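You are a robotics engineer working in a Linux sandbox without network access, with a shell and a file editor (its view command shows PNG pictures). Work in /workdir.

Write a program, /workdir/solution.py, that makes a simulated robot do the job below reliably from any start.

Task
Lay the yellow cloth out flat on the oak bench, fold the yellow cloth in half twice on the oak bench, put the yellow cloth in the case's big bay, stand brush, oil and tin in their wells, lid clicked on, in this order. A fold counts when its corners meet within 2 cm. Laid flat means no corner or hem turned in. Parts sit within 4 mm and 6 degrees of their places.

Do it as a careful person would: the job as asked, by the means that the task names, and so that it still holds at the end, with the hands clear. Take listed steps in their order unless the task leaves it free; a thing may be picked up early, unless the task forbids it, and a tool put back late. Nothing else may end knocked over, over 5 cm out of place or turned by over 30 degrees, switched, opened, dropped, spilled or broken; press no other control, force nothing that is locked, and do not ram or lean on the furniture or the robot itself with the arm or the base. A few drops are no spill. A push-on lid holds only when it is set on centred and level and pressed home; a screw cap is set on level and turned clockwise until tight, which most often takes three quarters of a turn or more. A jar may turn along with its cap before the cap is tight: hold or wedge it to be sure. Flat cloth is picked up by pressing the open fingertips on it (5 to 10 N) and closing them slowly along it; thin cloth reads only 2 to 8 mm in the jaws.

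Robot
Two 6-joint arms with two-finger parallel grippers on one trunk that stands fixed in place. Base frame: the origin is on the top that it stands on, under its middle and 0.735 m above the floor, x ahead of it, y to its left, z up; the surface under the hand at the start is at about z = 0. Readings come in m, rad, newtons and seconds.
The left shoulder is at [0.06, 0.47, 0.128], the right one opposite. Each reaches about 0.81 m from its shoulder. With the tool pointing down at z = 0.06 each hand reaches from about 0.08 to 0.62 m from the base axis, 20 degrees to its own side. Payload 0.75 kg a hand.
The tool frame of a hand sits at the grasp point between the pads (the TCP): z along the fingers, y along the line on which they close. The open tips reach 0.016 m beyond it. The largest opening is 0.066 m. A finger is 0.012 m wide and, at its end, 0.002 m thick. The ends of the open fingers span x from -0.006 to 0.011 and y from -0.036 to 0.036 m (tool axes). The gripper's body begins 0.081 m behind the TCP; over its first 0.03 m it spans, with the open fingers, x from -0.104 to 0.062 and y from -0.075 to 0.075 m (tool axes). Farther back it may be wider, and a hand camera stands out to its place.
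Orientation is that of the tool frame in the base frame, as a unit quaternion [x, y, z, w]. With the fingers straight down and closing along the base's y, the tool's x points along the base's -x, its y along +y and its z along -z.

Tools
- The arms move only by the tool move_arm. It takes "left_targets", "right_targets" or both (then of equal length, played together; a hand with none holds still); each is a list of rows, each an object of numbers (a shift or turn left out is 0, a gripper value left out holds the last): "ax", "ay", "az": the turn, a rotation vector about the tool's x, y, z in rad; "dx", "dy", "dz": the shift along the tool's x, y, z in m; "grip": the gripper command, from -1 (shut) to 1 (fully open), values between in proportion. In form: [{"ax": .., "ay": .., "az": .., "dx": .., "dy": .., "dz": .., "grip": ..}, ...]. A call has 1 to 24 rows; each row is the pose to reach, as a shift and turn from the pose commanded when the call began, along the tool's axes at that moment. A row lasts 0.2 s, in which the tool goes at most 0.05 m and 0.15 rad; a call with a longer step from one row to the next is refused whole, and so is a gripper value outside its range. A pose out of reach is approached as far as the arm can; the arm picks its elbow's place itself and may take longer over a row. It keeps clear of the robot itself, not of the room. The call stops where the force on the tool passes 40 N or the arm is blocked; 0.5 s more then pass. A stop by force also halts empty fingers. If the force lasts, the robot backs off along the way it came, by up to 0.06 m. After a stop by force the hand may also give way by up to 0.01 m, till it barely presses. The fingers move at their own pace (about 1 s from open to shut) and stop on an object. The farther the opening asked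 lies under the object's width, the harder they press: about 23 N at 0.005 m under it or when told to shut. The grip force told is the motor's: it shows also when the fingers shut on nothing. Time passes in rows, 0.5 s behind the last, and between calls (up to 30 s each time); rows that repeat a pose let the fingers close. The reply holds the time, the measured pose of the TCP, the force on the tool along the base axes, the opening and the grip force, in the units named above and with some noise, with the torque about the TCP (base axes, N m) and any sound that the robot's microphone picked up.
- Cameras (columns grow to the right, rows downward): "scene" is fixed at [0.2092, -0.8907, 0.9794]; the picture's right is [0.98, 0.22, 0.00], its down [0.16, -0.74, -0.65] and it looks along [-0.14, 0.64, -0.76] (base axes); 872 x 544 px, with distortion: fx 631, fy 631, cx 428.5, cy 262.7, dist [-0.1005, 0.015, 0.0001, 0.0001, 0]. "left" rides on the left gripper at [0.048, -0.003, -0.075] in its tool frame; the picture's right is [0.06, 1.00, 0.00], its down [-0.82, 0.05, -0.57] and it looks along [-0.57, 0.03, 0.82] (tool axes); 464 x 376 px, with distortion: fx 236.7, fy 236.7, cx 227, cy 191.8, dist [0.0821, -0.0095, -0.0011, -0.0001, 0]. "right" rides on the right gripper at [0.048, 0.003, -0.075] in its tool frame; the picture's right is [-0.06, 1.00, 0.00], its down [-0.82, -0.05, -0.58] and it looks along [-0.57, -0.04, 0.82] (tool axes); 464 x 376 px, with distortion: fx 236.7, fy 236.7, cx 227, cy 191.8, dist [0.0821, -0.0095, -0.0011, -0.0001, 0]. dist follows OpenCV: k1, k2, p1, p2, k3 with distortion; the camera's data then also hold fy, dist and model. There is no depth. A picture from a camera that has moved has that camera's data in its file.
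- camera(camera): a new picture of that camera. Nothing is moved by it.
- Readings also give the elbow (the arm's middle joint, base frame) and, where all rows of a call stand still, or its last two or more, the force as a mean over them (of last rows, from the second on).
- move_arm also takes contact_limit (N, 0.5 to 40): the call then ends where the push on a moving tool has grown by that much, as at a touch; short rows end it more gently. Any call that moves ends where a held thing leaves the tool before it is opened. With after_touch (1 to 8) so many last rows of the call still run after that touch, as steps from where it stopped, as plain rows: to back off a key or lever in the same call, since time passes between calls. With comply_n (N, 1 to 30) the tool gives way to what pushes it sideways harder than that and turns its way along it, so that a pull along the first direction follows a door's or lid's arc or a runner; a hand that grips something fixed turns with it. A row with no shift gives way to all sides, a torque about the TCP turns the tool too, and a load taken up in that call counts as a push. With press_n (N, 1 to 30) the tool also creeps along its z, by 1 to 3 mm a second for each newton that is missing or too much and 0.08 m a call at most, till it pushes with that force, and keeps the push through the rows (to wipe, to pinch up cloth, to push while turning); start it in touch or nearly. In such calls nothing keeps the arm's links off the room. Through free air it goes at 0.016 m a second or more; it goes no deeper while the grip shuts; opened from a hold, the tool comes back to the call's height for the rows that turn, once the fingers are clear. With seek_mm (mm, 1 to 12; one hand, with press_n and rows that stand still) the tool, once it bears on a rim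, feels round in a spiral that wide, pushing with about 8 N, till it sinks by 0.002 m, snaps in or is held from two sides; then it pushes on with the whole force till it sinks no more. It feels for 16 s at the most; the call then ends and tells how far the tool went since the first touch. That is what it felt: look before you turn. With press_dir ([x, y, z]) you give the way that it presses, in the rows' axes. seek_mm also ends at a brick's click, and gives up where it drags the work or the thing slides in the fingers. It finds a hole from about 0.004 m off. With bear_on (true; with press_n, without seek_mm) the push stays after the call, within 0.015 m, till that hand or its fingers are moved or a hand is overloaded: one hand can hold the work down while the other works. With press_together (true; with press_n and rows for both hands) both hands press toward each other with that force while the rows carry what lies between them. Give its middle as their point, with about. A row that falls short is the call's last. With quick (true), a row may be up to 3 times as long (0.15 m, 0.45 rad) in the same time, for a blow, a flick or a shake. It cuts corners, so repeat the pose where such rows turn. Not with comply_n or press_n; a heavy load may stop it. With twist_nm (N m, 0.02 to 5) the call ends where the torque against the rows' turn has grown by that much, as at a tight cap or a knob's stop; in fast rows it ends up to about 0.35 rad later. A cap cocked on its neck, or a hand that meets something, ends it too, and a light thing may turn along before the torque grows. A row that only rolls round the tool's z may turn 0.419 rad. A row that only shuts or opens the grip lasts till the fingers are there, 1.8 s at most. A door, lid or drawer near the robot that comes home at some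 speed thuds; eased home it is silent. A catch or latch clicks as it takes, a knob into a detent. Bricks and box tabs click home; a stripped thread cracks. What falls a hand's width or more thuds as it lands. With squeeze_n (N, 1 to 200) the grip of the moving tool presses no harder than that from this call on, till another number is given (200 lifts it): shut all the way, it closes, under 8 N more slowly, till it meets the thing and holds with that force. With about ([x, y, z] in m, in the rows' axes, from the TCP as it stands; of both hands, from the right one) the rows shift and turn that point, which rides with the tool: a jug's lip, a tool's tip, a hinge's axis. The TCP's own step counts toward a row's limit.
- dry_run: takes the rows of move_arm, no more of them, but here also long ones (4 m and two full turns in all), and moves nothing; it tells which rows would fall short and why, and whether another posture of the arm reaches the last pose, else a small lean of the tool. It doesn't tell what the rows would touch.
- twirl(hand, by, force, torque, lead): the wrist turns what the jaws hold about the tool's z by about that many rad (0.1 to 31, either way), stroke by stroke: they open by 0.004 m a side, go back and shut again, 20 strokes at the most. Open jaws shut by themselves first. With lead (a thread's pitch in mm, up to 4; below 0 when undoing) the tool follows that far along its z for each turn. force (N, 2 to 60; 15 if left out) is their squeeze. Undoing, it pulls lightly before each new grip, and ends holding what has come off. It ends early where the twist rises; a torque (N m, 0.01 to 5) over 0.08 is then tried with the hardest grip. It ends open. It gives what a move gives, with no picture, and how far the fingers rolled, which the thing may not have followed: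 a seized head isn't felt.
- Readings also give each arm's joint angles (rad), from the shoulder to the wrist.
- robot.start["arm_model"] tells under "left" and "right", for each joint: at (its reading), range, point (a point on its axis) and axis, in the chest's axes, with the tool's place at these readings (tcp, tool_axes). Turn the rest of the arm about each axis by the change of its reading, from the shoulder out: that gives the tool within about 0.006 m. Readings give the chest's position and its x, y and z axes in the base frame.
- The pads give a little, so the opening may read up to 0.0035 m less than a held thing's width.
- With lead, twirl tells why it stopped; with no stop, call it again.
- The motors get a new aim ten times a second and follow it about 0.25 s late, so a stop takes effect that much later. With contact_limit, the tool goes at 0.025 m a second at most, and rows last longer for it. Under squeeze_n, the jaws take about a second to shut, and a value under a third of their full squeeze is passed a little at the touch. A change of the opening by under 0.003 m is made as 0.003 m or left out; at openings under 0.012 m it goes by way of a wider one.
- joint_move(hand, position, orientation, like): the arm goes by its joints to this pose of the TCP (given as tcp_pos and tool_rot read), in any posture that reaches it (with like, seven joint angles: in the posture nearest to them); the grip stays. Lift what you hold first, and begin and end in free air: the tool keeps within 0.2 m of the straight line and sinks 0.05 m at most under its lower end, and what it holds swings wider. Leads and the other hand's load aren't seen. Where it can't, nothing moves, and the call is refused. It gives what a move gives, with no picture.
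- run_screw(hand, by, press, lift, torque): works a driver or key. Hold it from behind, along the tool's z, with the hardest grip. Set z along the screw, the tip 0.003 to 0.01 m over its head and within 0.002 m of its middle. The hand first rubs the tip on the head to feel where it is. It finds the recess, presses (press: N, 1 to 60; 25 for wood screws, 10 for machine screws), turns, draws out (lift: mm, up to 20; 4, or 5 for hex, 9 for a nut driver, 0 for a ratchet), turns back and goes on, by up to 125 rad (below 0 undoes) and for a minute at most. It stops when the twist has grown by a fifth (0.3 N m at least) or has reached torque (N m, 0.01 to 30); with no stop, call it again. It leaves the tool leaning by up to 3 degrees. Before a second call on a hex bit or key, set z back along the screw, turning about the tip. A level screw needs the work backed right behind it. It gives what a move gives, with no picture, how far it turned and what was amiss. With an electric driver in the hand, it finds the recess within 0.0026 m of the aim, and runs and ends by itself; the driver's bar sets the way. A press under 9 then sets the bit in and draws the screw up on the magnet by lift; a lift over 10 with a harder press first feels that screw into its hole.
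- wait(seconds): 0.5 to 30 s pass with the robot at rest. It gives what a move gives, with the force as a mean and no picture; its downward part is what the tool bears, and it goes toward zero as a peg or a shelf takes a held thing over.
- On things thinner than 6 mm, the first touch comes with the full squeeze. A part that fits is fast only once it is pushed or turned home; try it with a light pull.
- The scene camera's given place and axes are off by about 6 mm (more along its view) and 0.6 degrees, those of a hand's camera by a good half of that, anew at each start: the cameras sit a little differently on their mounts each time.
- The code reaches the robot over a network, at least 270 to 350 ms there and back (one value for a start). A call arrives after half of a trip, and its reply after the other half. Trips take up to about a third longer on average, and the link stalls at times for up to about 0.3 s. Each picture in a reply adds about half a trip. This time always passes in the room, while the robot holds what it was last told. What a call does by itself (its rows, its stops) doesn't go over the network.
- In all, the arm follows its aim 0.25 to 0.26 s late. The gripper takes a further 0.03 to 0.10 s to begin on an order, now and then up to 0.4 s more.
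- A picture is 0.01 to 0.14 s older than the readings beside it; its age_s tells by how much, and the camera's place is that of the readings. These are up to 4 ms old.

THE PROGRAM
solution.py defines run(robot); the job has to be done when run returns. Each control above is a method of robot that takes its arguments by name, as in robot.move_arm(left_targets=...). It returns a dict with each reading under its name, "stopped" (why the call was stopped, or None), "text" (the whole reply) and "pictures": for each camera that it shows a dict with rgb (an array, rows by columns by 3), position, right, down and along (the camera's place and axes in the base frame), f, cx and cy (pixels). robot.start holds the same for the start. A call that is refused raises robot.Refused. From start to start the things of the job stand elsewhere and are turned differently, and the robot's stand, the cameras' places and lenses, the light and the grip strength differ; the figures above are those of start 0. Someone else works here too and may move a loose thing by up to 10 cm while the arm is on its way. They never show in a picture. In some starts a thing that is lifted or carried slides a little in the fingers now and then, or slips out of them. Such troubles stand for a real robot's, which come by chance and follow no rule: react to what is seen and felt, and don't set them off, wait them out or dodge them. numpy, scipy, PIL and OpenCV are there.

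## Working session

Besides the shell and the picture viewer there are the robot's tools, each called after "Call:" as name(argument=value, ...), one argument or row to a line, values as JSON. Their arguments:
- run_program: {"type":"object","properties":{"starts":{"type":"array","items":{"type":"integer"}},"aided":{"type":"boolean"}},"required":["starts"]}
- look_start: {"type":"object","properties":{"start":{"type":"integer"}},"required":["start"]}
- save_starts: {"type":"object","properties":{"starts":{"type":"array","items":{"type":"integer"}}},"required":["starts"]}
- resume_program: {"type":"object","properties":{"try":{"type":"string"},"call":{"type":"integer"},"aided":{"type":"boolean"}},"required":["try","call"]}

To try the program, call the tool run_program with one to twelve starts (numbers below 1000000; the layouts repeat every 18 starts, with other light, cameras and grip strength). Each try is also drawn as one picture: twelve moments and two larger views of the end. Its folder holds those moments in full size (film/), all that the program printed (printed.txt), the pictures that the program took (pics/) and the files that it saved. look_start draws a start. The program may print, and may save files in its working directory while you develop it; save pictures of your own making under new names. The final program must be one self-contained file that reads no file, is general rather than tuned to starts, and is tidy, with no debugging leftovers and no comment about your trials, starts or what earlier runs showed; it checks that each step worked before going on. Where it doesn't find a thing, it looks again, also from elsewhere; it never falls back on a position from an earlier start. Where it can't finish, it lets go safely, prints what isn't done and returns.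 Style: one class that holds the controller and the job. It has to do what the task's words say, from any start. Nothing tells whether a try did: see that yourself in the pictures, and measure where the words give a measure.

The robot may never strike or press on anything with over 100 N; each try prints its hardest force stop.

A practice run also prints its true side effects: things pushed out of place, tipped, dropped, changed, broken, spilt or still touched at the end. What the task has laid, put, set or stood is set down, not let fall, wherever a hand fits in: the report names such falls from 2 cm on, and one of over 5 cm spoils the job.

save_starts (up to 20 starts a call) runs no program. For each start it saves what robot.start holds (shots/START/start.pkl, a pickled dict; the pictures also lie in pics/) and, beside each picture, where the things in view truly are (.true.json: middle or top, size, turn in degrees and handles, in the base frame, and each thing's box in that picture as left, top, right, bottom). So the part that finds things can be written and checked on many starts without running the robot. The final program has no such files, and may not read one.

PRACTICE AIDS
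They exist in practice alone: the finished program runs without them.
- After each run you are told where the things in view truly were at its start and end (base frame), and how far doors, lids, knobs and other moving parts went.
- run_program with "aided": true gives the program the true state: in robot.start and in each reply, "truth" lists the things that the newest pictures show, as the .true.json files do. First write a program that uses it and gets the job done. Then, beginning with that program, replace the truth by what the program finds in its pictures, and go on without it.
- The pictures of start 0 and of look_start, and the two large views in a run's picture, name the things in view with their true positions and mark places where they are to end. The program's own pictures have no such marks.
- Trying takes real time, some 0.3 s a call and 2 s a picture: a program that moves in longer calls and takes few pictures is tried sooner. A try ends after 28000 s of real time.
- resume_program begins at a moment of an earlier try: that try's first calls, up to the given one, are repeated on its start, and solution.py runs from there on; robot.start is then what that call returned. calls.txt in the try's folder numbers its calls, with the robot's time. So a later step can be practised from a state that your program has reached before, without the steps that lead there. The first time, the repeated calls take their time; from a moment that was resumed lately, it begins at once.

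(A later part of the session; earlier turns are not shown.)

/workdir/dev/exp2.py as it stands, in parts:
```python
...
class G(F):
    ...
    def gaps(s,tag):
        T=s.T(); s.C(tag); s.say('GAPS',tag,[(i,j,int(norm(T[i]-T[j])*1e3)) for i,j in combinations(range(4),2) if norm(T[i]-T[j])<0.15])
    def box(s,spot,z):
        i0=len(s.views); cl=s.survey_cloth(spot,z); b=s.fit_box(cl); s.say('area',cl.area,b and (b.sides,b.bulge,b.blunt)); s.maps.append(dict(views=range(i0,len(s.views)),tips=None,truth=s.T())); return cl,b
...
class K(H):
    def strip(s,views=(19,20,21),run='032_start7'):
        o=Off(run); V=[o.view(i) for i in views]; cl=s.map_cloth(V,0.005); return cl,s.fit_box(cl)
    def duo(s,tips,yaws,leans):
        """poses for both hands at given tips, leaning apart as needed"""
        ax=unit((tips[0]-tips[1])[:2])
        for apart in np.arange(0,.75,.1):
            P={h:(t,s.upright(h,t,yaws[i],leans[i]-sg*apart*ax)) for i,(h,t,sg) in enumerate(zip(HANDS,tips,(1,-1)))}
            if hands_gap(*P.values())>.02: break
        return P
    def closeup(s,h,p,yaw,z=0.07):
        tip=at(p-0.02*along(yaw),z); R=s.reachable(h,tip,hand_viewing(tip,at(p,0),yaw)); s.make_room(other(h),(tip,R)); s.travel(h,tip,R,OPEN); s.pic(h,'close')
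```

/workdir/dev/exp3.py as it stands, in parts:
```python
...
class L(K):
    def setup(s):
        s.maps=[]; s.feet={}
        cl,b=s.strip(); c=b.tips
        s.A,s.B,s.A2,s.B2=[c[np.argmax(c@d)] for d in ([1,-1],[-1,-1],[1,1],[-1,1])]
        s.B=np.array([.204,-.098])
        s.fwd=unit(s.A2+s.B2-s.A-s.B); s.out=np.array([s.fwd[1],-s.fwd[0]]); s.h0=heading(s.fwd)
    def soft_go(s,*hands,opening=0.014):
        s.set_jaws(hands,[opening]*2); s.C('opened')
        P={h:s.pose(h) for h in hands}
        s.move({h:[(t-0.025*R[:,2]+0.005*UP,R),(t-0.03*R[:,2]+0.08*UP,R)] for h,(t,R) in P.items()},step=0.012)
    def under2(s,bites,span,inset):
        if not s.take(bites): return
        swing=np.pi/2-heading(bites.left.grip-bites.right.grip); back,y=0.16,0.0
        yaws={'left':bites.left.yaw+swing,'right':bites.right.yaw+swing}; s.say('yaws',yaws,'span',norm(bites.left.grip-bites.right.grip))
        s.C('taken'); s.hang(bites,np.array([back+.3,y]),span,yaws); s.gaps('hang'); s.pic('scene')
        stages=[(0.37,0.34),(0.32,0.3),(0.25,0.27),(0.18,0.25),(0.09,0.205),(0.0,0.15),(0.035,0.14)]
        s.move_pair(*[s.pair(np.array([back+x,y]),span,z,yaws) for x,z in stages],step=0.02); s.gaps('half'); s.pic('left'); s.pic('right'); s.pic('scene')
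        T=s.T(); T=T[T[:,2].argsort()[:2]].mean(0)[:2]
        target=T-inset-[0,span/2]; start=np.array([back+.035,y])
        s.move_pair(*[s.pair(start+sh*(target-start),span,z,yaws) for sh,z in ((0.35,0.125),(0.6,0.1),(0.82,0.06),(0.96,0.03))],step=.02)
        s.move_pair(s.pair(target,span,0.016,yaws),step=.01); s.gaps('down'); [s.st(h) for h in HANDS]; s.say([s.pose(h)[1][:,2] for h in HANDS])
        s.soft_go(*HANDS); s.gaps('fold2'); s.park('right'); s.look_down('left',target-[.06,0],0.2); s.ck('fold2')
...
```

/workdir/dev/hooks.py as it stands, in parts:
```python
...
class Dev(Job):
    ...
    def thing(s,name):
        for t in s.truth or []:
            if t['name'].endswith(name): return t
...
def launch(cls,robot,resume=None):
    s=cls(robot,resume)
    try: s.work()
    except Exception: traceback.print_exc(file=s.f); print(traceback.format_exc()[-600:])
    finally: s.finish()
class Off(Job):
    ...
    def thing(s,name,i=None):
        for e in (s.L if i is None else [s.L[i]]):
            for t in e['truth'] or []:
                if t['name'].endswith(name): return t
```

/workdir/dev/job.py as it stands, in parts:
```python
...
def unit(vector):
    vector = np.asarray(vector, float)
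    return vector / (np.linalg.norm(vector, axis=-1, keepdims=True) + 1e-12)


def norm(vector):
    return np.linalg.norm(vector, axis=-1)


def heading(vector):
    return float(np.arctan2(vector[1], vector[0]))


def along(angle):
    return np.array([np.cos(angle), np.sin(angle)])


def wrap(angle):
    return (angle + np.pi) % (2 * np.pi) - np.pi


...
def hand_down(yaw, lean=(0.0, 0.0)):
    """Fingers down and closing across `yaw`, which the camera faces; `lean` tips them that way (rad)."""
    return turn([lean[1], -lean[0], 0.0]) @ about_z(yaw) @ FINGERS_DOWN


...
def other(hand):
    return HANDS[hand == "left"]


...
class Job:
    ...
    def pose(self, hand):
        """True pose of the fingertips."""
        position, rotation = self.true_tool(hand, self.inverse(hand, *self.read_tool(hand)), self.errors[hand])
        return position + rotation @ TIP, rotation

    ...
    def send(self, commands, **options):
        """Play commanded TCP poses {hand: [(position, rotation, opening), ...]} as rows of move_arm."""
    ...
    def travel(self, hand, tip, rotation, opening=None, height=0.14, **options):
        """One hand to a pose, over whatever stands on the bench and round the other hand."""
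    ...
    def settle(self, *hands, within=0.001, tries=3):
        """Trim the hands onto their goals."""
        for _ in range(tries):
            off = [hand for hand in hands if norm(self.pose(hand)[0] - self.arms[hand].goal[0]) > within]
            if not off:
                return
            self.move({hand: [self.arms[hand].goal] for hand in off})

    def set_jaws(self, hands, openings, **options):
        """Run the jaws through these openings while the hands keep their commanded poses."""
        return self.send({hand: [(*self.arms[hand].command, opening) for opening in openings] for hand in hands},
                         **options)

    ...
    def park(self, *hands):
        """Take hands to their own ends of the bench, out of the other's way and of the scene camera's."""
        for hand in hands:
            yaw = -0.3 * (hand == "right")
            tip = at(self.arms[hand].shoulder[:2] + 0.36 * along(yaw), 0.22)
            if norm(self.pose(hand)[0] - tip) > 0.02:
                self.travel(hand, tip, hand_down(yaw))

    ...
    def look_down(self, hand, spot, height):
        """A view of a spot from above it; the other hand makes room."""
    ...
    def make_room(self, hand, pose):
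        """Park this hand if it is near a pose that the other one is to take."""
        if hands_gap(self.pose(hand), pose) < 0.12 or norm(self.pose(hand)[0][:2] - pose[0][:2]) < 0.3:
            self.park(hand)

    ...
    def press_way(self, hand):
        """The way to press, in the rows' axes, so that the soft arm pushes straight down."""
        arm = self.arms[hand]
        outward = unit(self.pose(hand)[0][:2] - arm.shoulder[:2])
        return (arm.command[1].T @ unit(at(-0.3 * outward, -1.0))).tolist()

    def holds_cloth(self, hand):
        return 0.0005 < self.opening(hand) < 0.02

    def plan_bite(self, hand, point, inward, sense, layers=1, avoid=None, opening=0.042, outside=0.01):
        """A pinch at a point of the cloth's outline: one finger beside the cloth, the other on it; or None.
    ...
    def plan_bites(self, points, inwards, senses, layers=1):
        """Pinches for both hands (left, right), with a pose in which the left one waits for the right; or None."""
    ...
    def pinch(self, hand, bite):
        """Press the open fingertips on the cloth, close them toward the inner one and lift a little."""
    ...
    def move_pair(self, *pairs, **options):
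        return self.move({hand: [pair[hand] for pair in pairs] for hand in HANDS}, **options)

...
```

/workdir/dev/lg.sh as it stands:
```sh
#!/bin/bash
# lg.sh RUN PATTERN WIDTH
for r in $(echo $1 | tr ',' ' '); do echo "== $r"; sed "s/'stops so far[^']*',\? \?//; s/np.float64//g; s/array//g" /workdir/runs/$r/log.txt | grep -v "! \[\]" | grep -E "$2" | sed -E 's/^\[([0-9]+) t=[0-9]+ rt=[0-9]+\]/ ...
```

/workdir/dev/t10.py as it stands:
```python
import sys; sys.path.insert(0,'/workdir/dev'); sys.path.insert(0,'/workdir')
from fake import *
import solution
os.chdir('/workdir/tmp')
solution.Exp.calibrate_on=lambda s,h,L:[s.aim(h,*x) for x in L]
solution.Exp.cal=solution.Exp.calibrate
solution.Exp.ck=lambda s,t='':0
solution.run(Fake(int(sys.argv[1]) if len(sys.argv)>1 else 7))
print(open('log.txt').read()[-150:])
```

View /workdir/tmp/a.png

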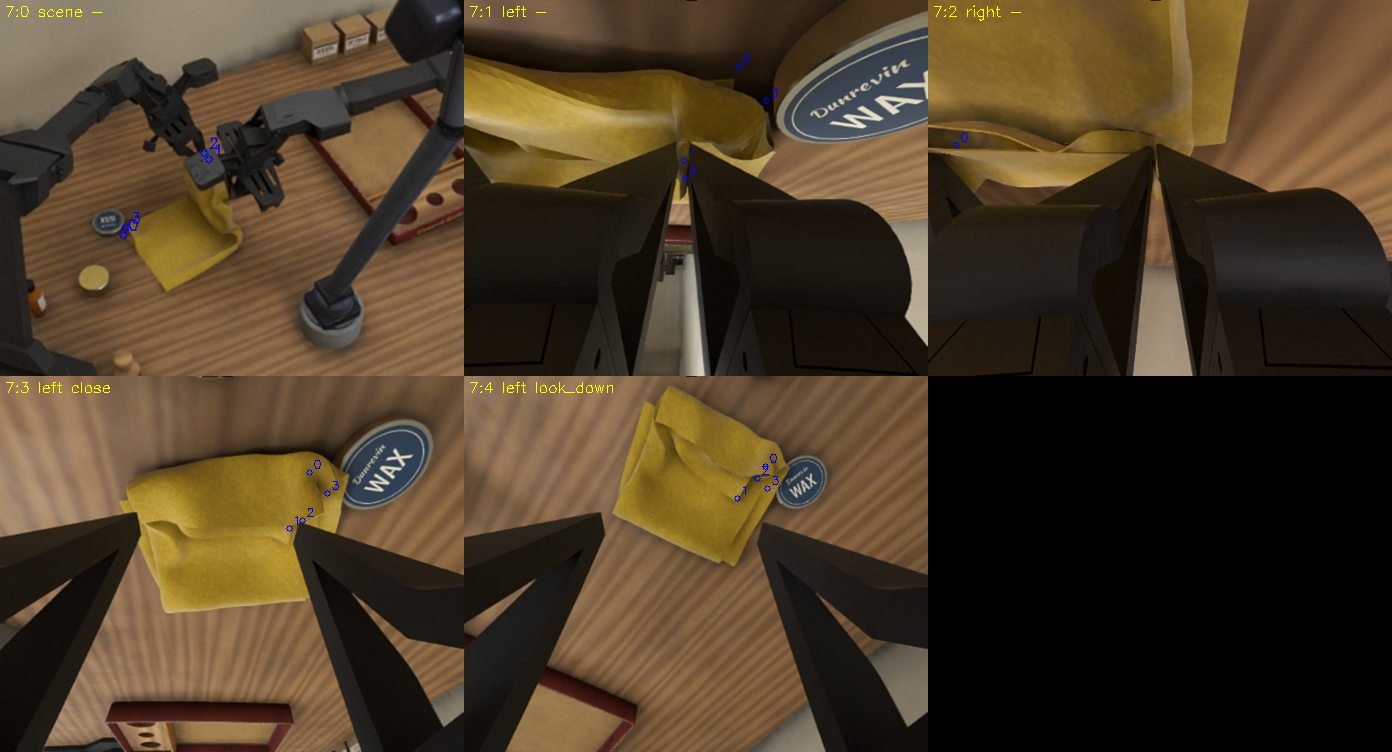

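```bash
cd /workdir; cat >> dev/exp3.py <<'EOF'
    def drape(s,sgn=-1,opening=0.05,ins=(0.016,0.02),press=8):
        f,o=s.fwd,s.out; cl,b=s.strip()
        mids=[(s.A+s.A2)/2,(s.B+s.B2)/2]
        def edge(m,sg):
            P=cl.outline[(np.abs((cl.outline-m)@f)<.02)&(np.abs((cl.outline-m)@o)<.04)]; return m+o*np.median((P-m)@o)
        G=np.array([edge(mids[0],1)-ins[0]*o,edge(mids[1],-1)+ins[1]*o]); s.say('grips',G,norm(G[0]-G[1]))
        yaws=[s.h0-np.pi/2,s.h0+np.pi/2]; Z=[np.zeros(2)]*2
        D=lambda sh,z:s.duo([at(g+sh*f,z) for g in G],yaws,Z)
        P=D(0,0.05); s.say([P[h][1][:,2] for h in HANDS])
        s.make_room('right',P['left'])
        for h in HANDS: s.travel(h,*P[h],opening,height=0.1)
        s.move_pair(D(0,0.022),step=.01); s.settle(*HANDS); s.move_pair(D(0,0.010),step=.005); [s.st(h,'down') for h in HANDS]
        pd=unit(np.mean([s.press_way(h) for h in HANDS],0)); s.say('pd',pd,[s.press_way(h) for h in HANDS])
        s.set_jaws(HANDS,[opening]*4,press_n=press,press_dir=pd.tolist()); [s.st(h,'pressed') for h in HANDS]; s.pic('left'); 
        s.set_jaws(HANDS,list(np.linspace(opening,0,8))+[0],press_n=press,press_dir=pd.tolist()); [s.st(h,'closed') for h in HANDS]; s.gaps('closed')
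        s.move_pair(D(0,.03),D(0,.03)); [s.st(h,'up') for h in HANDS]; s.pic('left')
        if not all(s.holds_cloth(h) for h in HANDS): return
        s.move_pair(D(0,.1),D(0,.17),D(-sgn*.07,.18),step=.015); s.gaps('hang'); s.pic('scene')
        s.move_pair(*[D(sgn*(x-.08),z) for x,z in ((0.0,.16),(.03,.135),(.09,.11),(.14,.085),(.19,.05),(.22,.018))],step=.015); s.gaps('down')
        s.soft_go(*HANDS); s.gaps('fold2'); s.park('right')
        c=G.mean(0)+sgn*.07*f; s.closeup('left',c,-1.57,0.11); s.look_down('left',c,0.2); s.ck('fold2')
EOF
cat > solution.py <<'EOF'
import sys; sys.path.insert(0,'/workdir/dev')
from exp3 import *
class Exp(L):
    def work(s):
        s.setup(); s.drape()
def run(robot): launch(Exp,robot,'/workdir/runs/032_start7/ck_124.pkl')
EOF
python3 dev/t10.py; grep -v "! \[''\]" tmp/log.txt | cut -c1-300 | head -9
```

```text
=2]   pic 4 left look_down ([[0.174, 0.025, 0.001], [0.156, -0.068, 0.001], [0.34, -0.016, 0.001], [0.203, 0.177, 0.001]], 0.37)
[154 t=103 rt=2] END

[124 t=0 rt=1] grips [[0.3318 0.0708]
 [0.2148 0.061 ]] 0.11743352877333199
[124 t=0 rt=1] [array([-0.198 , -0.0166, -0.9801]), array([ 0.198 ,  0.0166, -0.9801])]
[135 t=47 rt=1] down left [0.5107 0.2615 0.0814] off [178.9 190.7  71.4] F [-0.7, -1.1, -0.8] open 0.05 0.1
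[135 t=47 rt=1] down right [ 0.0227  0.0863 -0.0207] off [-192.1   25.2  -30.7] F [-0.1, 0.3, -0.3] open 0.05 0.1
[135 t=47 rt=1] pd [-0.0508  0.234   0.9709] [[0.0792146548851305, 0.14907483066590232, 0.9856478749084007], [-0.1795159772558913, 0.3132894333875365, 0.9325361895581655]]
[136 t=49 rt=1] pressed left [0.5107 0.2615 0.0814] off [178.9 190.7  71.4] F [-0.7, -1.1, -0.8] open 0.05 0.1
[136 t=49 rt=1] pressed right [ 0.0227  0.0863 -0.0207] off [-192.1   25.2  -30.7] F [-0.1, 0.3, -0.3] open 0.05 0.1
[137 t=49 rt=1]   pic 0 left - ([[0.174, 0.025, 0.001], [0.156, -0.068, 0.001], [0.34, -0.016, 0.001], [0.203, 0.177, 0.001]], 0.37)
```

Call:
resume_program(
  try="032_start7",
  call=124,
  aided=true,
)

```text
start 7: the program ran to its end; ended at 324 s after 24 calls; force stops 0; side effects: none; picture: runs/035_start7/film.png
truly, at the start (base frame, m): yellow cloth middle [0.212, 0.015, 0.014], its own corners [[0.174, 0.025, 0.001], [0.156, -0.068, 0.001], [0.34, -0.016, 0.001], [0.203, 0.177, 0.001]], 37% lying open; oak bench top [0.225, 0.035, 0.0], turned -90.0 degrees; case's big bay top [0.287, -0.29, 0.005], turned -90.0 degrees; small wax tin middle [0.245, 0.31, 0.013], turned -106.0 degrees; small oil bottle middle [0.242, 0.413, 0.04], turned 41.0 degrees; round polish brush middle [0.06, 0.328, 0.032], turned -37.0 degrees; small wax tin lid middle [0.359, 0.243, 0.006], turned 74.0 degrees; small carton of corners middle [0.59, -0.481, 0.025], turned -86.0 degrees; small carton of zip pulls middle [0.59, -0.403, 0.029], turned -90.0 degrees; small carton of sliders middle [0.59, -0.325, 0.033], turned -93.0 degrees; care case middle [0.24, -0.29, 0.016], turned -90.0 degrees; small carton of toggles middle [0.59, 0.331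, 0.025], turned -85.0 degrees
truly, at the end (base frame, m): yellow cloth middle [0.26, 0.064, 0.006], its own corners [[0.317, 0.199, 0.001], [0.328, -0.064, 0.001], [0.34, -0.052, 0.001], [0.325, 0.186, 0.001]], 42% lying open; oak bench top [0.225, 0.035, 0.0], turned -90.0 degrees; case's big bay top [0.287, -0.29, 0.005], turned -90.0 degrees; small wax tin middle [0.245, 0.31, 0.013], turned -106.0 degrees; round polish brush middle [0.06, 0.328, 0.032], turned -37.0 degrees; small wax tin lid middle [0.359, 0.243, 0.006], turned 74.0 degrees; small carton of corners middle [0.59, -0.481, 0.025], turned -86.0 degrees; small carton of zip pulls middle [0.59, -0.403, 0.029], turned -90.0 degrees; small carton of sliders middle [0.59, -0.325, 0.033], turned -93.0 degrees; care case middle [0.24, -0.29, 0.016], turned -90.0 degrees
```

```bash
cd /workdir; dev/lg.sh 035_start7 "GAPS|CLOTH|pinch|!|tight| off |CHECK" 170; python3 dev/show.py 035_start7 all 3 464
```

```text
== 035_start7
132 down left [0.3323 0.0698 0.0104] off [ 0.4 -1.1  0.4] F [0.1, -0.4, 2.9] open 0.0497 0.1
132 down right [0.2152 0.0616 0.0175] off [0.4 0.5 7.5] F [0.0, 2.0, 3.4] open 0.0497 0.0
133 pressed left [0.3317 0.0701 0.0051] off [-0.1 -0.7 -4.9] F [3.2, -5.5, 17.3] open 0.05 1.0
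133 pressed right [0.2165 0.06   0.0074] off [ 1.7 -1.  -2.6] F [1.0, 10.0, 11.5] open 0.0497 0.0
135    ! ['stopped in row 7 (right hand): the held thing left the tool; the commanded pose is now the measured one']
135 closed left [0.3322 0.0691 0.0051] off [ 0.4 -1.7 -4.9] F [-2.6, 2.3, 1.3] open 0.007 0.1
135 closed right [0.2186 0.0601 0.0079] off [ 3.8 -0.9 -2.1] F [-1.9, -6.9, 0.9] open 0.007 0.7
135 CLOTH closed [[331, 210, 1], [334, -78, 1], [346, -68, 1], [340, 197, 1]] 0.45 0.022
135 GAPS closed [(0, 3, 15), (1, 2, 15)]
136 up left [0.3322 0.0696 0.0287] off [ 0.4 -1.2 -1.3] F [-0.5, 0.1, -4.2] open 0.007 0.1
136 up right [0.2178 0.0593 0.0217] off [ 3.  -1.7 -8.3] F [0.5, 6.8, -3.1] open 0.007 0.3
138 CLOTH hang [[317, 199, 1], [328, -64, 1], [340, -52, 1], [325, 186, 1]] 0.42 0.046
138 GAPS hang [(0, 3, 15), (1, 2, 16)]
140 CLOTH down [[317, 199, 1], [328, -64, 1], [340, -52, 1], [325, 186, 1]] 0.42 0.046
140 GAPS down [(0, 3, 15), (1, 2, 16)]
141 CLOTH opened [[317, 199, 1], [328, -64, 1], [340, -52, 1], [325, 186, 1]] 0.42 0.046
142 CLOTH fold2 [[317, 199, 1], [328, -64, 1], [340, -52, 1], [325, 186, 1]] 0.42 0.046
142 GAPS fold2 [(0, 3, 15), (1, 2, 16)]
148 CHECKPOINT fold2 148
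```

View /workdir/tmp/a.png

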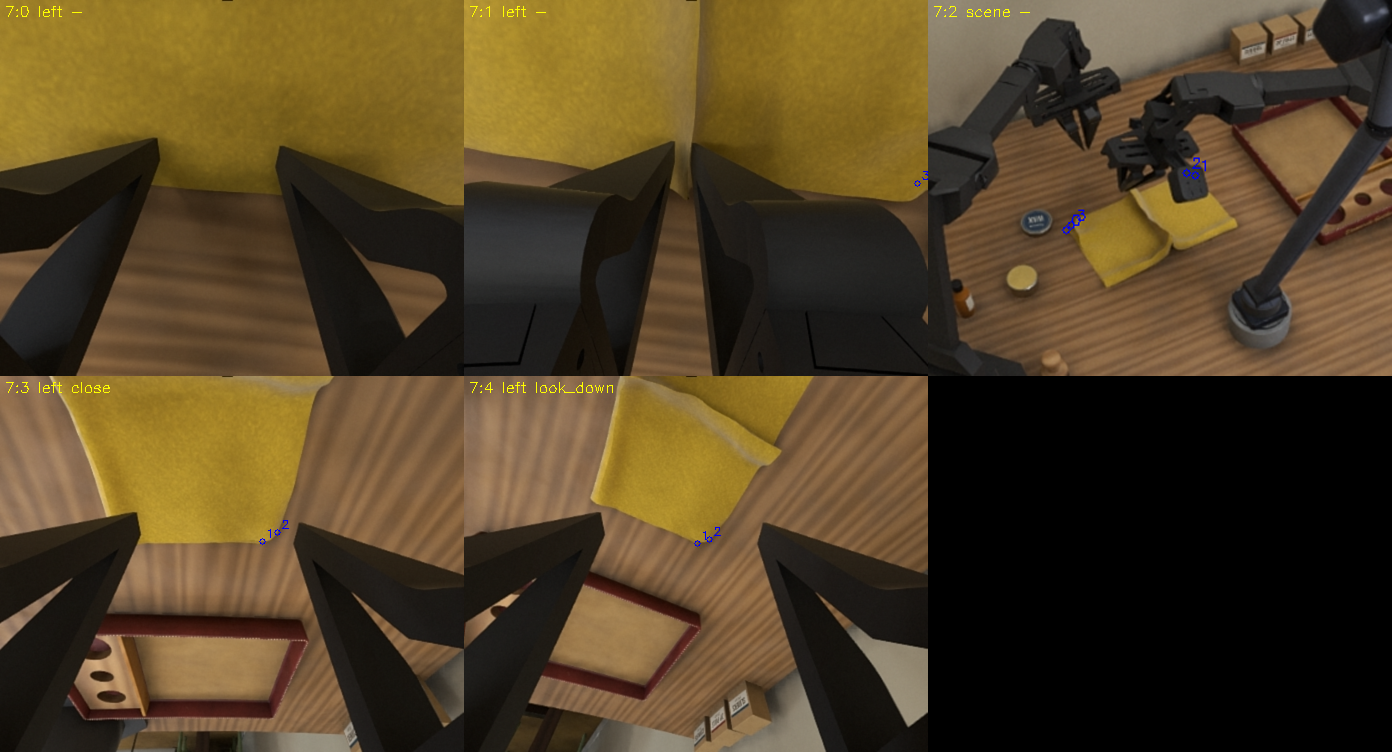

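```bash
cd /workdir; python3 - <<'EOF'
p='dev/exp3.py'; t=open(p).read()
t=t.replace("""s.set_jaws(HANDS,list(np.linspace(opening,0,8))+[0],press_n=press,press_dir=pd.tolist()); [""","""r=s.set_jaws(HANDS,list(np.linspace(opening,0,8))+[0],press_n=press,press_dir=pd.tolist())
        if r: s.set_jaws(HANDS,[0,0])
        [""")
open(p,'w').write(t)
EOF
python3 dev/t10.py
```

```text
=2]   pic 4 left look_down ([[0.174, 0.025, 0.001], [0.156, -0.068, 0.001], [0.34, -0.016, 0.001], [0.203, 0.177, 0.001]], 0.37)
[154 t=103 rt=2] END
```

Call:
resume_program(
  try="032_start7",
  call=124,
  aided=true,
)

```text
start 7: the program ran to its end; ended at 325 s after 25 calls; force stops 0; side effects: none; picture: runs/036_start7/film.png
truly, at the start (base frame, m): yellow cloth middle [0.212, 0.015, 0.014], its own corners [[0.174, 0.025, 0.001], [0.156, -0.068, 0.001], [0.34, -0.016, 0.001], [0.203, 0.177, 0.001]], 37% lying open; oak bench top [0.225, 0.035, 0.0], turned -90.0 degrees; case's big bay top [0.287, -0.29, 0.005], turned -90.0 degrees; small wax tin middle [0.245, 0.31, 0.013], turned -106.0 degrees; small oil bottle middle [0.242, 0.413, 0.04], turned 41.0 degrees; round polish brush middle [0.06, 0.328, 0.032], turned -37.0 degrees; small wax tin lid middle [0.359, 0.243, 0.006], turned 74.0 degrees; small carton of corners middle [0.59, -0.481, 0.025], turned -86.0 degrees; small carton of zip pulls middle [0.59, -0.403, 0.029], turned -90.0 degrees; small carton of sliders middle [0.59, -0.325, 0.033], turned -93.0 degrees; care case middle [0.24, -0.29, 0.016], turned -90.0 degrees; small carton of toggles middle [0.59, 0.331, 0.025], turned -85.0 degrees
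truly, at the end (base frame, m): yellow cloth middle [0.251, 0.005, 0.008], its own corners [[0.183, 0.135, 0.001], [0.232, 0.042, 0.001], [0.336, 0.035, 0.016], [0.356, 0.054, 0.001]], 34% lying open; oak bench top [0.225, 0.035, 0.0], turned -90.0 degrees; case's big bay top [0.287, -0.29, 0.005], turned -90.0 degrees; small wax tin middle [0.245, 0.31, 0.013], turned -106.0 degrees; round polish brush middle [0.06, 0.328, 0.032], turned -37.0 degrees; small wax tin lid middle [0.359, 0.243, 0.006], turned 74.0 degrees; small carton of corners middle [0.59, -0.481, 0.025], turned -86.0 degrees; small carton of zip pulls middle [0.59, -0.403, 0.029], turned -90.0 degrees; small carton of sliders middle [0.59, -0.325, 0.033], turned -93.0 degrees; care case middle [0.24, -0.29, 0.016], turned -90.0 degrees
```

```bash
cd /workdir; dev/lg.sh 036_start7 "GAPS|CLOTH|pinch|!|tight|closed|up |CHECK" 170; python3 dev/show.py 036_start7 "[2,3,4]" 3 464
```

```text
== 036_start7
135    ! ['stopped in row 7 (right hand): the held thing left the tool; the commanded pose is now the measured one']
136 closed left [0.3325 0.0709 0.0054] off [ 0.6  0.1 -4.6] F [-0.1, -0.7, 1.8] open 0.0021 22.1
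136 closed right [0.2197 0.0622 0.0079] off [ 4.9  1.2 -2.1] F [0.1, 0.7, 0.8] open 0.0018 24.7
136 CLOTH closed [[334, 213, 1], [331, -78, 1], [346, -65, 1], [342, 197, 1]] 0.45 0.021
136 GAPS closed [(0, 3, 17), (1, 2, 19)]
137 up left [0.3318 0.0718 0.0287] off [-0.   1.  -1.3] F [2.2, -3.5, -4.6] open 0.0021 22.0
137 up right [0.2195 0.0608 0.033 ] off [ 4.7 -0.2  3. ] F [2.2, 7.4, -3.0] open 0.0018 25.0
139 CLOTH hang [[227, 191, 1], [228, 85, 1], [318, 130, 38], [326, 146, 39]] 0.13 0.192
139 GAPS hang [(0, 1, 106), (0, 2, 115), (0, 3, 115), (1, 2, 107), (1, 3, 121), (2, 3, 17)]
141 CLOTH down [[184, 135, 1], [232, 42, 1], [335, 32, 15], [357, 53, 1]] 0.32 0.038
141 GAPS down [(0, 1, 104), (1, 2, 104), (1, 3, 125), (2, 3, 33)]
142 CLOTH opened [[183, 135, 1], [232, 42, 1], [336, 34, 16], [357, 54, 1]] 0.33 0.031
143 CLOTH fold2 [[183, 135, 1], [232, 42, 1], [336, 35, 16], [356, 54, 1]] 0.34 0.03
143 GAPS fold2 [(0, 1, 105), (1, 2, 105), (1, 3, 124), (2, 3, 31)]
149 CHECKPOINT fold2 149
```

View /workdir/tmp/a.png

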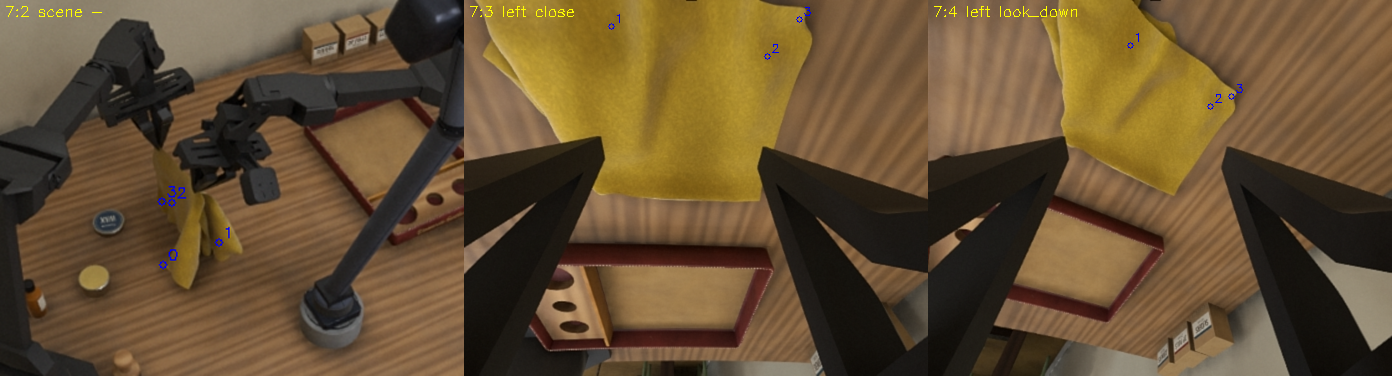

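```bash
cd /workdir
cat > solution.py <<'EOF'
import sys; sys.path.insert(0,'/workdir/dev')
from exp3 import *
class Exp(L):
    def work(s):
        s.setup()
        bites=s.plan_bites([s.A,s.B+0.024*s.out],(s.h0+np.pi/4+.25,s.h0),(1,-1),2)
        s.under2(bites,0.097,np.array([.015,.012]))
def run(robot): launch(Exp,robot,'/workdir/runs/032_start7/ck_124.pkl')
EOF
python3 dev/t10.py
```

```text
=1]   pic 4 left look_down ([[0.174, 0.025, 0.001], [0.156, -0.068, 0.001], [0.34, -0.016, 0.001], [0.203, 0.177, 0.001]], 0.37)
[158 t=110 rt=1] END
```

Call:
resume_program(
  try="032_start7",
  call=124,
  aided=true,
)

```text
start 7: the program ran to its end; ended at 322 s after 23 calls; force stops 0; side effects: none; picture: runs/037_start7/film.png
truly, at the start (base frame, m): yellow cloth middle [0.212, 0.015, 0.014], its own corners [[0.174, 0.025, 0.001], [0.156, -0.068, 0.001], [0.34, -0.016, 0.001], [0.203, 0.177, 0.001]], 37% lying open; oak bench top [0.225, 0.035, 0.0], turned -90.0 degrees; case's big bay top [0.287, -0.29, 0.005], turned -90.0 degrees; small wax tin middle [0.245, 0.31, 0.013], turned -106.0 degrees; small oil bottle middle [0.242, 0.413, 0.04], turned 41.0 degrees; round polish brush middle [0.06, 0.328, 0.032], turned -37.0 degrees; small wax tin lid middle [0.359, 0.243, 0.006], turned 74.0 degrees; small carton of corners middle [0.59, -0.481, 0.025], turned -86.0 degrees; small carton of zip pulls middle [0.59, -0.403, 0.029], turned -90.0 degrees; small carton of sliders middle [0.59, -0.325, 0.033], turned -93.0 degrees; care case middle [0.24, -0.29, 0.016], turned -90.0 degrees; small carton of toggles middle [0.59, 0.331, 0.025], turned -85.0 degrees
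truly, at the end (base frame, m): yellow cloth middle [0.244, 0.043, 0.009], its own corners [[0.314, 0.108, 0.002], [0.274, 0.112, 0.002], [0.292, 0.117, 0.002], [0.284, 0.125, 0.011]], 26% lying open; oak bench top [0.225, 0.035, 0.0], turned -90.0 degrees; case's big bay top [0.287, -0.29, 0.005], turned -90.0 degrees; small wax tin middle [0.245, 0.31, 0.013], turned -106.0 degrees; round polish brush middle [0.06, 0.328, 0.032], turned -37.0 degrees; small wax tin lid middle [0.359, 0.243, 0.006], turned 74.0 degrees; small carton of corners middle [0.59, -0.481, 0.025], turned -86.0 degrees; small carton of zip pulls middle [0.59, -0.403, 0.029], turned -90.0 degrees; small carton of sliders middle [0.59, -0.325, 0.033], turned -93.0 degrees; care case middle [0.24, -0.29, 0.016], turned -90.0 degrees
```

```bash
cd /workdir; dev/lg.sh 037_start7 "GAPS|CLOTH|pinch|!|tight| off |CHECK|^[0-9]+ \[" 170; python3 dev/show.py 037_start7 all 3 464
```

```text
== 037_start7
128 pinch left [ 0.3347 -0.0763] yaw -2.03 tilt 0.45 True 0.0021 corner dist [292.   9.   5. 283.]
133 pinch right [ 0.2271 -0.0853] yaw 0.07 tilt 0.45 True 0.0038 corner dist [303.  95.  93. 296.]
133 CLOTH taken [[317, 221, 1], [320, -63, 17], [318, -67, 19], [328, 210, 1]] 0.46 0.033
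134 CLOTH hang [[451, 86, 53], [455, 51, 326], [460, 48, 328], [449, 99, 72]] 0.07 0.349
134 GAPS hang [(0, 3, 23), (1, 2, 6)]
137 CLOTH half [[315, 106, 8], [186, 54, 140], [192, 51, 140], [286, 126, 12]] 0.28 0.156
137 GAPS half [(0, 3, 35), (1, 2, 6)]
142 CLOTH down [[312, 108, 3], [280, 107, 12], [286, 104, 12], [283, 125, 11]] 0.25 0.043
142 GAPS down [(0, 1, 33), (0, 2, 27), (0, 3, 34), (1, 2, 6), (1, 3, 18), (2, 3, 21)]
142  left [0.2864 0.1035 0.0173] off [ 0.9 -0.5  1.3] F [1.5, -1.5, 3.9] open 0.0021 33.1
142  right [0.2855 0.0068 0.0169] off [ 0.  -0.2  0.9] F [-5.0, -6.6, 1.3] open 0.0038 7.0
143 CLOTH opened [[314, 108, 2], [281, 113, 9], [289, 108, 10], [285, 125, 12]] 0.25 0.041
144 CLOTH fold2 [[314, 108, 2], [274, 112, 2], [292, 117, 2], [284, 125, 11]] 0.26 0.04
144 GAPS fold2 [(0, 1, 40), (0, 2, 23), (0, 3, 35), (1, 2, 18), (1, 3, 18), (2, 3, 14)]
147 CHECKPOINT fold2 147
```

View /workdir/tmp/a.png

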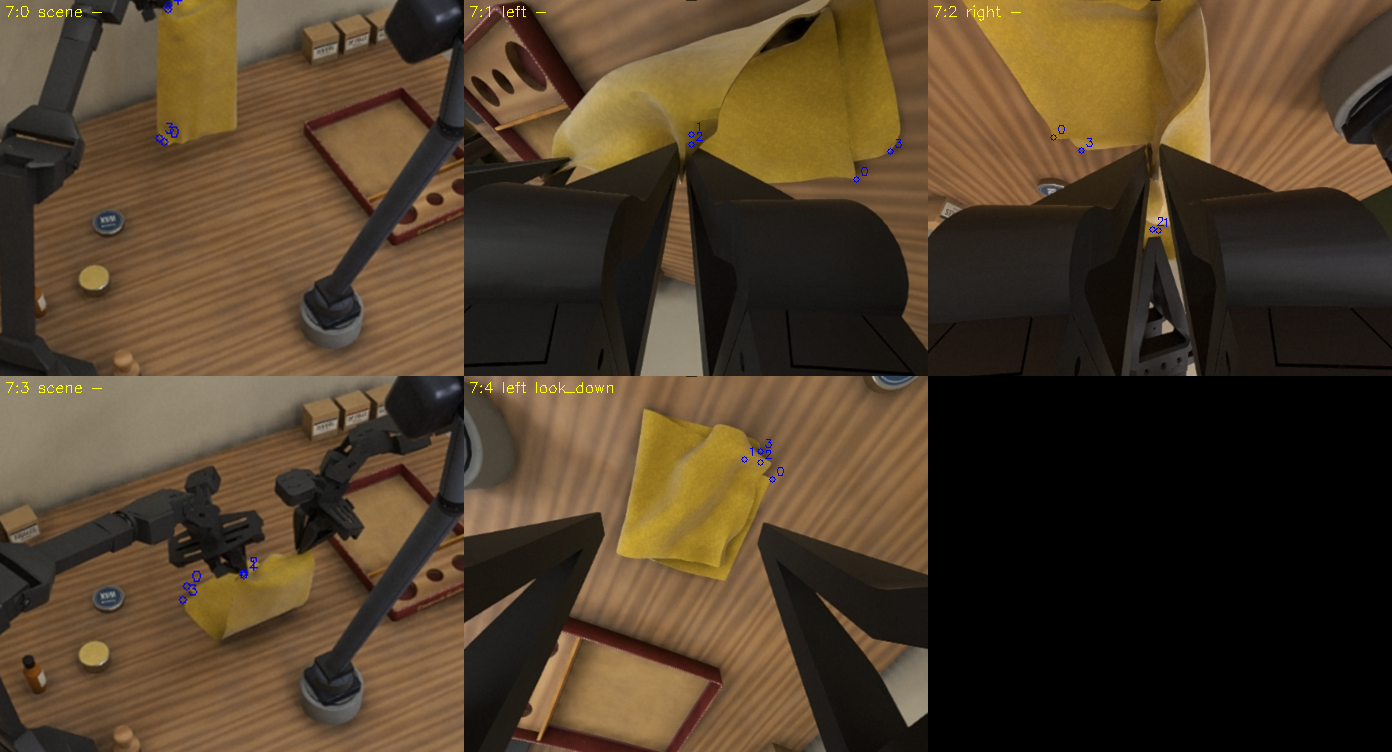

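```bash
cd /workdir; cat > solution.py <<'EOF'
import sys; sys.path.insert(0,'/workdir/dev')
from exp3 import *
class Exp(L):
    def side(s,h,p,yaw):
        tip=at(p-0.045*along(yaw),0.035); R=hand_down(yaw,0.55*along(yaw)); s.travel(h,tip,R,OPEN,height=.06); s.pic(h,'side')
    def work(s):
        s.setup(); s.park('right')
        h='left'; p=np.array([.327,.219]); d=along(np.pi/4)
        s.side(h,p-.015*d,-np.pi/4); s.C('before')
        R=hand_down(-np.pi/4)
        def press(q,n,rows=5,slide=(0,0),R=R):
            s.travel(h,at(q,.03),R,0.0,height=.03); s.settle(h); s.go(h,(at(q,.006),R),step=.005)
            P,r=s.arms[h].command
            s.send({h:[(P+at(slide,0)*k,r,0.0) for k in np.r_[np.zeros(4),np.linspace(0,1,rows)]]},press_n=n,press_dir=s.press_way(h)); s.st(h,'pressed'); s.C('pressed')
            s.go(h,(at(s.pose(h)[0],.04),R),step=.01); s.C('after')
        press(p-.018*d,5); s.side(h,p-.015*d,-np.pi/4)
        press(p-.03*d,5); press(p-.008*d,5); s.side(h,p-.015*d,-np.pi/4)
        q=p-.035*d; s.travel(h,at(q,.03),R,0.0,height=.03); s.settle(h); s.go(h,(at(q,.005),R),step=.005); s.settle(h); s.st(h); s.go(h,(at(p+.015*d,.005),R),step=.005); s.st(h); s.C('wiped')
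        s.side(h,p-.015*d,-np.pi/4)
        s.side(h,np.array([.19,.19]),-np.pi/2); s.side(h,np.array([.33,-.05]),-1.2)
def run(robot): launch(Exp,robot,'/workdir/runs/032_start7/ck_124.pkl')
EOF
python3 dev/t10.py
```

```text
65 rt=1]   pic 5 left side ([[0.174, 0.025, 0.001], [0.156, -0.068, 0.001], [0.34, -0.016, 0.001], [0.203, 0.177, 0.001]], 0.37)
[173 t=165 rt=1] END
```

Call:
resume_program(
  try="032_start7",
  call=124,
  aided=true,
)

```text
start 7: the program ran to its end; ended at 325 s after 36 calls; force stops 0; side effects: none; picture: runs/038_start7/film.png
truly, at the start (base frame, m): yellow cloth middle [0.212, 0.015, 0.014], its own corners [[0.174, 0.025, 0.001], [0.156, -0.068, 0.001], [0.34, -0.016, 0.001], [0.203, 0.177, 0.001]], 37% lying open; oak bench top [0.225, 0.035, 0.0], turned -90.0 degrees; case's big bay top [0.287, -0.29, 0.005], turned -90.0 degrees; small wax tin middle [0.245, 0.31, 0.013], turned -106.0 degrees; small oil bottle middle [0.242, 0.413, 0.04], turned 41.0 degrees; round polish brush middle [0.06, 0.328, 0.032], turned -37.0 degrees; small wax tin lid middle [0.359, 0.243, 0.006], turned 74.0 degrees; small carton of corners middle [0.59, -0.481, 0.025], turned -86.0 degrees; small carton of zip pulls middle [0.59, -0.403, 0.029], turned -90.0 degrees; small carton of sliders middle [0.59, -0.325, 0.033], turned -93.0 degrees; care case middle [0.24, -0.29, 0.016], turned -90.0 degrees; small carton of toggles middle [0.59, 0.331, 0.025], turned -85.0 degrees
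truly, at the end (base frame, m): yellow cloth middle [0.295, 0.106, 0.002], its own corners [[0.356, 0.266, 0.001], [0.36, -0.049, 0.001], [0.354, -0.046, 0.002], [0.366, 0.246, 0.001]], 51% lying open; oak bench top [0.225, 0.035, 0.0], turned -90.0 degrees; case's big bay top [0.287, -0.29, 0.005], turned -90.0 degrees; small wax tin middle [0.245, 0.31, 0.013], turned -106.0 degrees; small oil bottle middle [0.242, 0.413, 0.04], turned 41.0 degrees; round polish brush middle [0.06, 0.328, 0.032], turned -37.0 degrees; small wax tin lid middle [0.385, 0.268, 0.006], turned 75.0 degrees; small carton of corners middle [0.59, -0.481, 0.025], turned -86.0 degrees; care case middle [0.24, -0.29, 0.016], turned -90.0 degrees; small carton of zip pulls middle [0.59, -0.403, 0.029], turned -90.0 degrees; small carton of sliders middle [0.59, -0.325, 0.033], turned -93.0 degrees; small carton of toggles middle [0.59, 0.331, 0.025], turned -85.0 degrees
```

```bash
cd /workdir; dev/lg.sh 038_start7 "GAPS|CLOTH|pinch|!|tight| off |CHECK|^[0-9]+ \[" 170; python3 dev/show.py 038_start7 all 3 464
```

```text
== 038_start7
126 CLOTH before [[322, 229, 1], [350, -77, 1], [343, -75, 2], [327, 219, 1]] 0.5 0.018
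130 pressed left [0.314  0.2058 0.0048] off [-0.2 -0.5 -1.2] F [0.2, 0.4, 6.6] open 0.0 24.0
130 CLOTH pressed [[322, 229, 1], [350, -77, 1], [343, -75, 2], [332, 222, 1]] 0.5 0.017
131 CLOTH after [[321, 230, 1], [350, -77, 1], [343, -75, 2], [332, 222, 1]] 0.5 0.017
139 pressed left [0.3041 0.1996 0.0048] off [-1.7  1.8 -1.2] F [-0.1, 1.4, 6.7] open 0.0 23.5
139 CLOTH pressed [[320, 231, 1], [350, -77, 1], [343, -75, 2], [332, 220, 5]] 0.5 0.017
140 CLOTH after [[320, 231, 1], [350, -77, 1], [343, -75, 2], [332, 221, 1]] 0.5 0.017
144 pressed left [0.321  0.2146 0.0049] off [-0.3  1.2 -1.1] F [-1.0, 0.3, 6.2] open 0.0 23.8
144 CLOTH pressed [[319, 232, 0], [350, -77, 1], [343, -75, 2], [336, 225, 1]] 0.5 0.017
145 CLOTH after [[320, 232, 1], [350, -77, 1], [343, -75, 2], [336, 224, 1]] 0.5 0.017
153  left [0.3024 0.1942 0.0047] off [ 0.1 -0.  -0.3] F [-2.8, 3.1, 4.5] open 0.0 24.1
154  left [0.3372 0.2284 0.0046] off [-0.4 -1.2 -0.4] F [-4.1, 2.2, 3.3] open 0.0 23.7
154 CLOTH wiped [[354, 264, 1], [359, -51, 1], [353, -48, 2], [364, 244, 2]] 0.5 0.017
```

View /workdir/tmp/a.png

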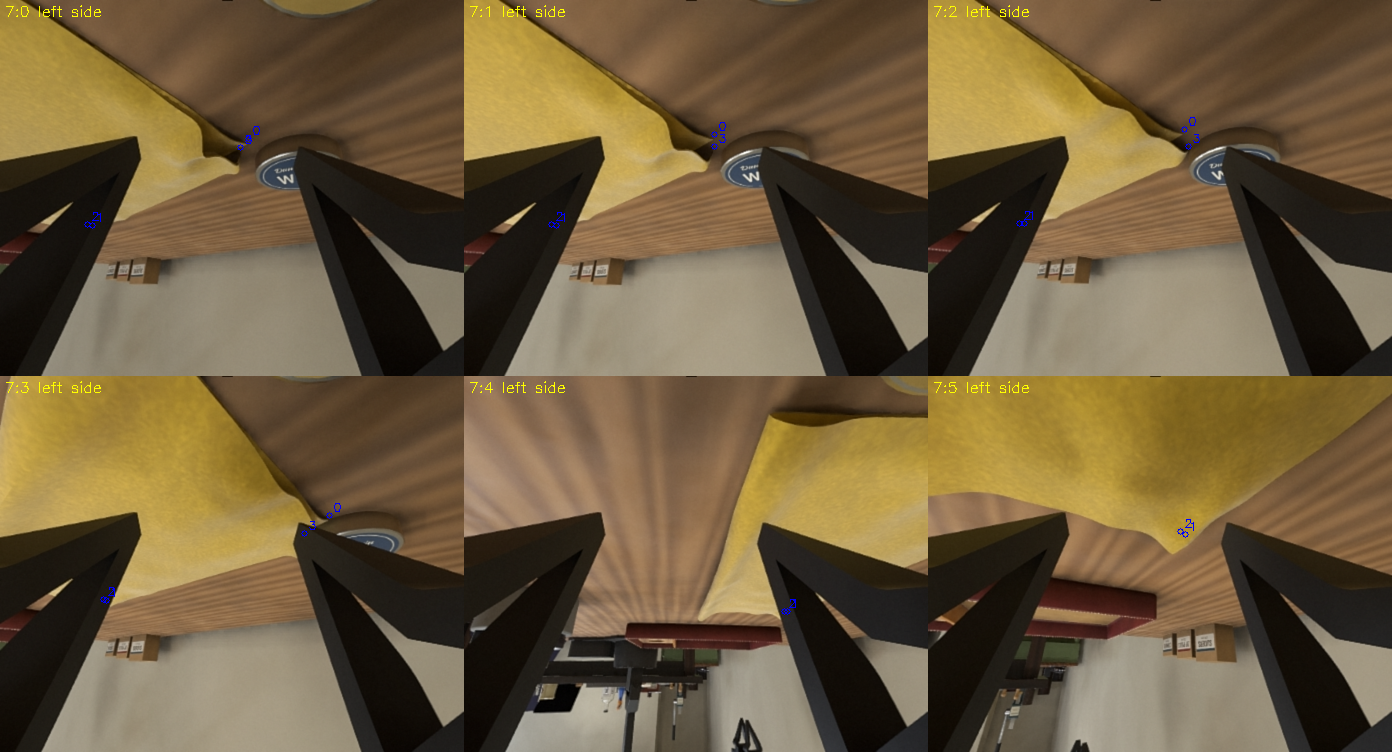

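```bash
cd /workdir
python3 - <<'EOF'
p='dev/exp3.py'; t=open(p).read()
t=t.replace("def under2(s,bites,span,inset):","def under2(s,bites,span,inset,y=0.0):").replace("back,y=0.16,0.0\n        yaws={'left':bites","back=0.16\n        yaws={'left':bites")
t+='''    def gather(s,h,inward,end=0.022,opening=0.06):
        T=s.T()[:,:2]; d=along(inward); n=along(inward+np.pi/2); p=d*((T@d).min()-.003)+n*((T@n).min()+(T@n).max())/2
        b=s.plan_bite(h,p,inward,1 if h=='left' else -1,4,opening=opening,outside=.007)
        s.make_room(other(h),(at(b.spot,.05),b.rotation)); s.travel(h,at(b.spot,.06),b.rotation,opening,height=.09); s.settle(h); s.go(h,(at(b.spot,.010),b.rotation),step=.008)
        P,r=s.arms[h].command; k=1-end/opening
        s.send({h:[(P+sh*at(b.grip-b.spot,0),r,(1-sh)*opening) for sh in np.r_[np.zeros(4),np.linspace(0,k,6),k]]},press_n=8,press_dir=s.press_way(h)); s.gaps('gathered'); s.pic(h)
        s.go(h,(at(s.pose(h)[0],.07),b.rotation),step=.01); s.gaps('let go'); s.pic(h)
    def drag_in(s,p,inward,goal,sense,lift=0.06,opening=0.05):
        h='right'; s.park('left'); b=s.plan_bite(h,p,inward,sense,4,opening=opening)
        if not s.pinch(h,b): return
        s.gaps('pinched'); g=b.grip; y1=b.yaw+0.5*wrap(heading(g-goal)-inward)
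        way=[s.P(*(g+sh*(goal-g)),z,b.yaw+sh*(y1-b.yaw)) for sh,z in ((.05,.04),(.15,lift),(.5,lift),(.75,lift-.01),(.92,.035),(1,.018))]
        s.go(h,*way[:3],step=.012); s.gaps('over'); s.pic('scene'); s.go(h,*way[3:],step=.012); s.gaps('in'); s.soft_go(h); s.gaps('bay')
        s.look_down(h,np.array([.287,-.29]),0.17); s.say(s.thing('case')); s.ck('bay')
'''
open(p,'w').write(t)
EOF
cat > solution.py <<'EOF'
import sys; sys.path.insert(0,'/workdir/dev')
from exp3 import *
class Exp(L):
    def work(s):
        s.setup()
        bites=s.plan_bites([s.A,s.B+0.024*s.out],(s.h0+np.pi/4+.25,s.h0),(1,-1),2)
        s.under2(bites,0.097,np.array([.015,.012]),-0.045)
        s.gather('left',-0.75*np.pi)
        cl,b=s.box(np.array([.24,0]),.008)
        p=cl.outline[np.argmax(cl.outline@[1,-1])]
        s.drag_in(p,0.75*np.pi,np.array([.355,-.355]),-1)
def run(robot): launch(Exp,robot,'/workdir/runs/032_start7/ck_124.pkl')
EOF
python3 dev/t10.py
```

```text
, -0.29, 0.016], 'size': [0.232, 0.32, 0.032], 'yaw': -90.0, 'tilt': 0, 'foot_top_z': [0.0, 0.032], 'box': [463, 131, 622, 259]}
[197 t=214 rt=4] END
```

Call:
resume_program(
  try="032_start7",
  call=124,
  aided=true,
)

```text
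start 7: the program ran to its end; ended at 369 s after 47 calls; force stops 0; side effects: none; picture: runs/039_start7/film.png
truly, at the start (base frame, m): yellow cloth middle [0.212, 0.015, 0.014], its own corners [[0.174, 0.025, 0.001], [0.156, -0.068, 0.001], [0.34, -0.016, 0.001], [0.203, 0.177, 0.001]], 37% lying open; oak bench top [0.225, 0.035, 0.0], turned -90.0 degrees; case's big bay top [0.287, -0.29, 0.005], turned -90.0 degrees; small wax tin middle [0.245, 0.31, 0.013], turned -106.0 degrees; small oil bottle middle [0.242, 0.413, 0.04], turned 41.0 degrees; round polish brush middle [0.06, 0.328, 0.032], turned -37.0 degrees; small wax tin lid middle [0.359, 0.243, 0.006], turned 74.0 degrees; small carton of corners middle [0.59, -0.481, 0.025], turned -86.0 degrees; small carton of zip pulls middle [0.59, -0.403, 0.029], turned -90.0 degrees; small carton of sliders middle [0.59, -0.325, 0.033], turned -93.0 degrees; care case middle [0.24, -0.29, 0.016], turned -90.0 degrees; small carton of toggles middle [0.59, 0.331, 0.025], turned -85.0 degrees
truly, at the end (base frame, m): yellow cloth middle [0.312, -0.283, 0.01], its own corners [[0.394, -0.242, 0.014], [0.388, -0.229, 0.006], [0.394, -0.225, 0.02], [0.376, -0.211, 0.017]], 26% lying open; oak bench top [0.225, 0.035, 0.0], turned -90.0 degrees; case's big bay top [0.287, -0.29, 0.005], turned -90.0 degrees; small wax tin middle [0.245, 0.31, 0.013], turned -106.0 degrees; small oil bottle middle [0.242, 0.413, 0.04], turned 41.0 degrees; round polish brush middle [0.06, 0.328, 0.032], turned -37.0 degrees; small wax tin lid middle [0.359, 0.243, 0.006], turned 74.0 degrees; care case middle [0.24, -0.29, 0.016], turned -90.0 degrees; small carton of clasps middle [0.59, 0.409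, 0.029], turned -93.0 degrees; small carton of key rings middle [0.59, 0.565, 0.025], turned -86.0 degrees; small carton of toggles middle [0.59, 0.331, 0.025], turned -85.0 degrees; small carton of sliders middle [0.59, -0.325, 0.033], turned -93.0 degrees; small carton of zip pulls middle [0.59, -0.403, 0.029], turned -90.0 degrees; small carton of corners middle [0.59, -0.481, 0.025], turned -86.0 degrees
```

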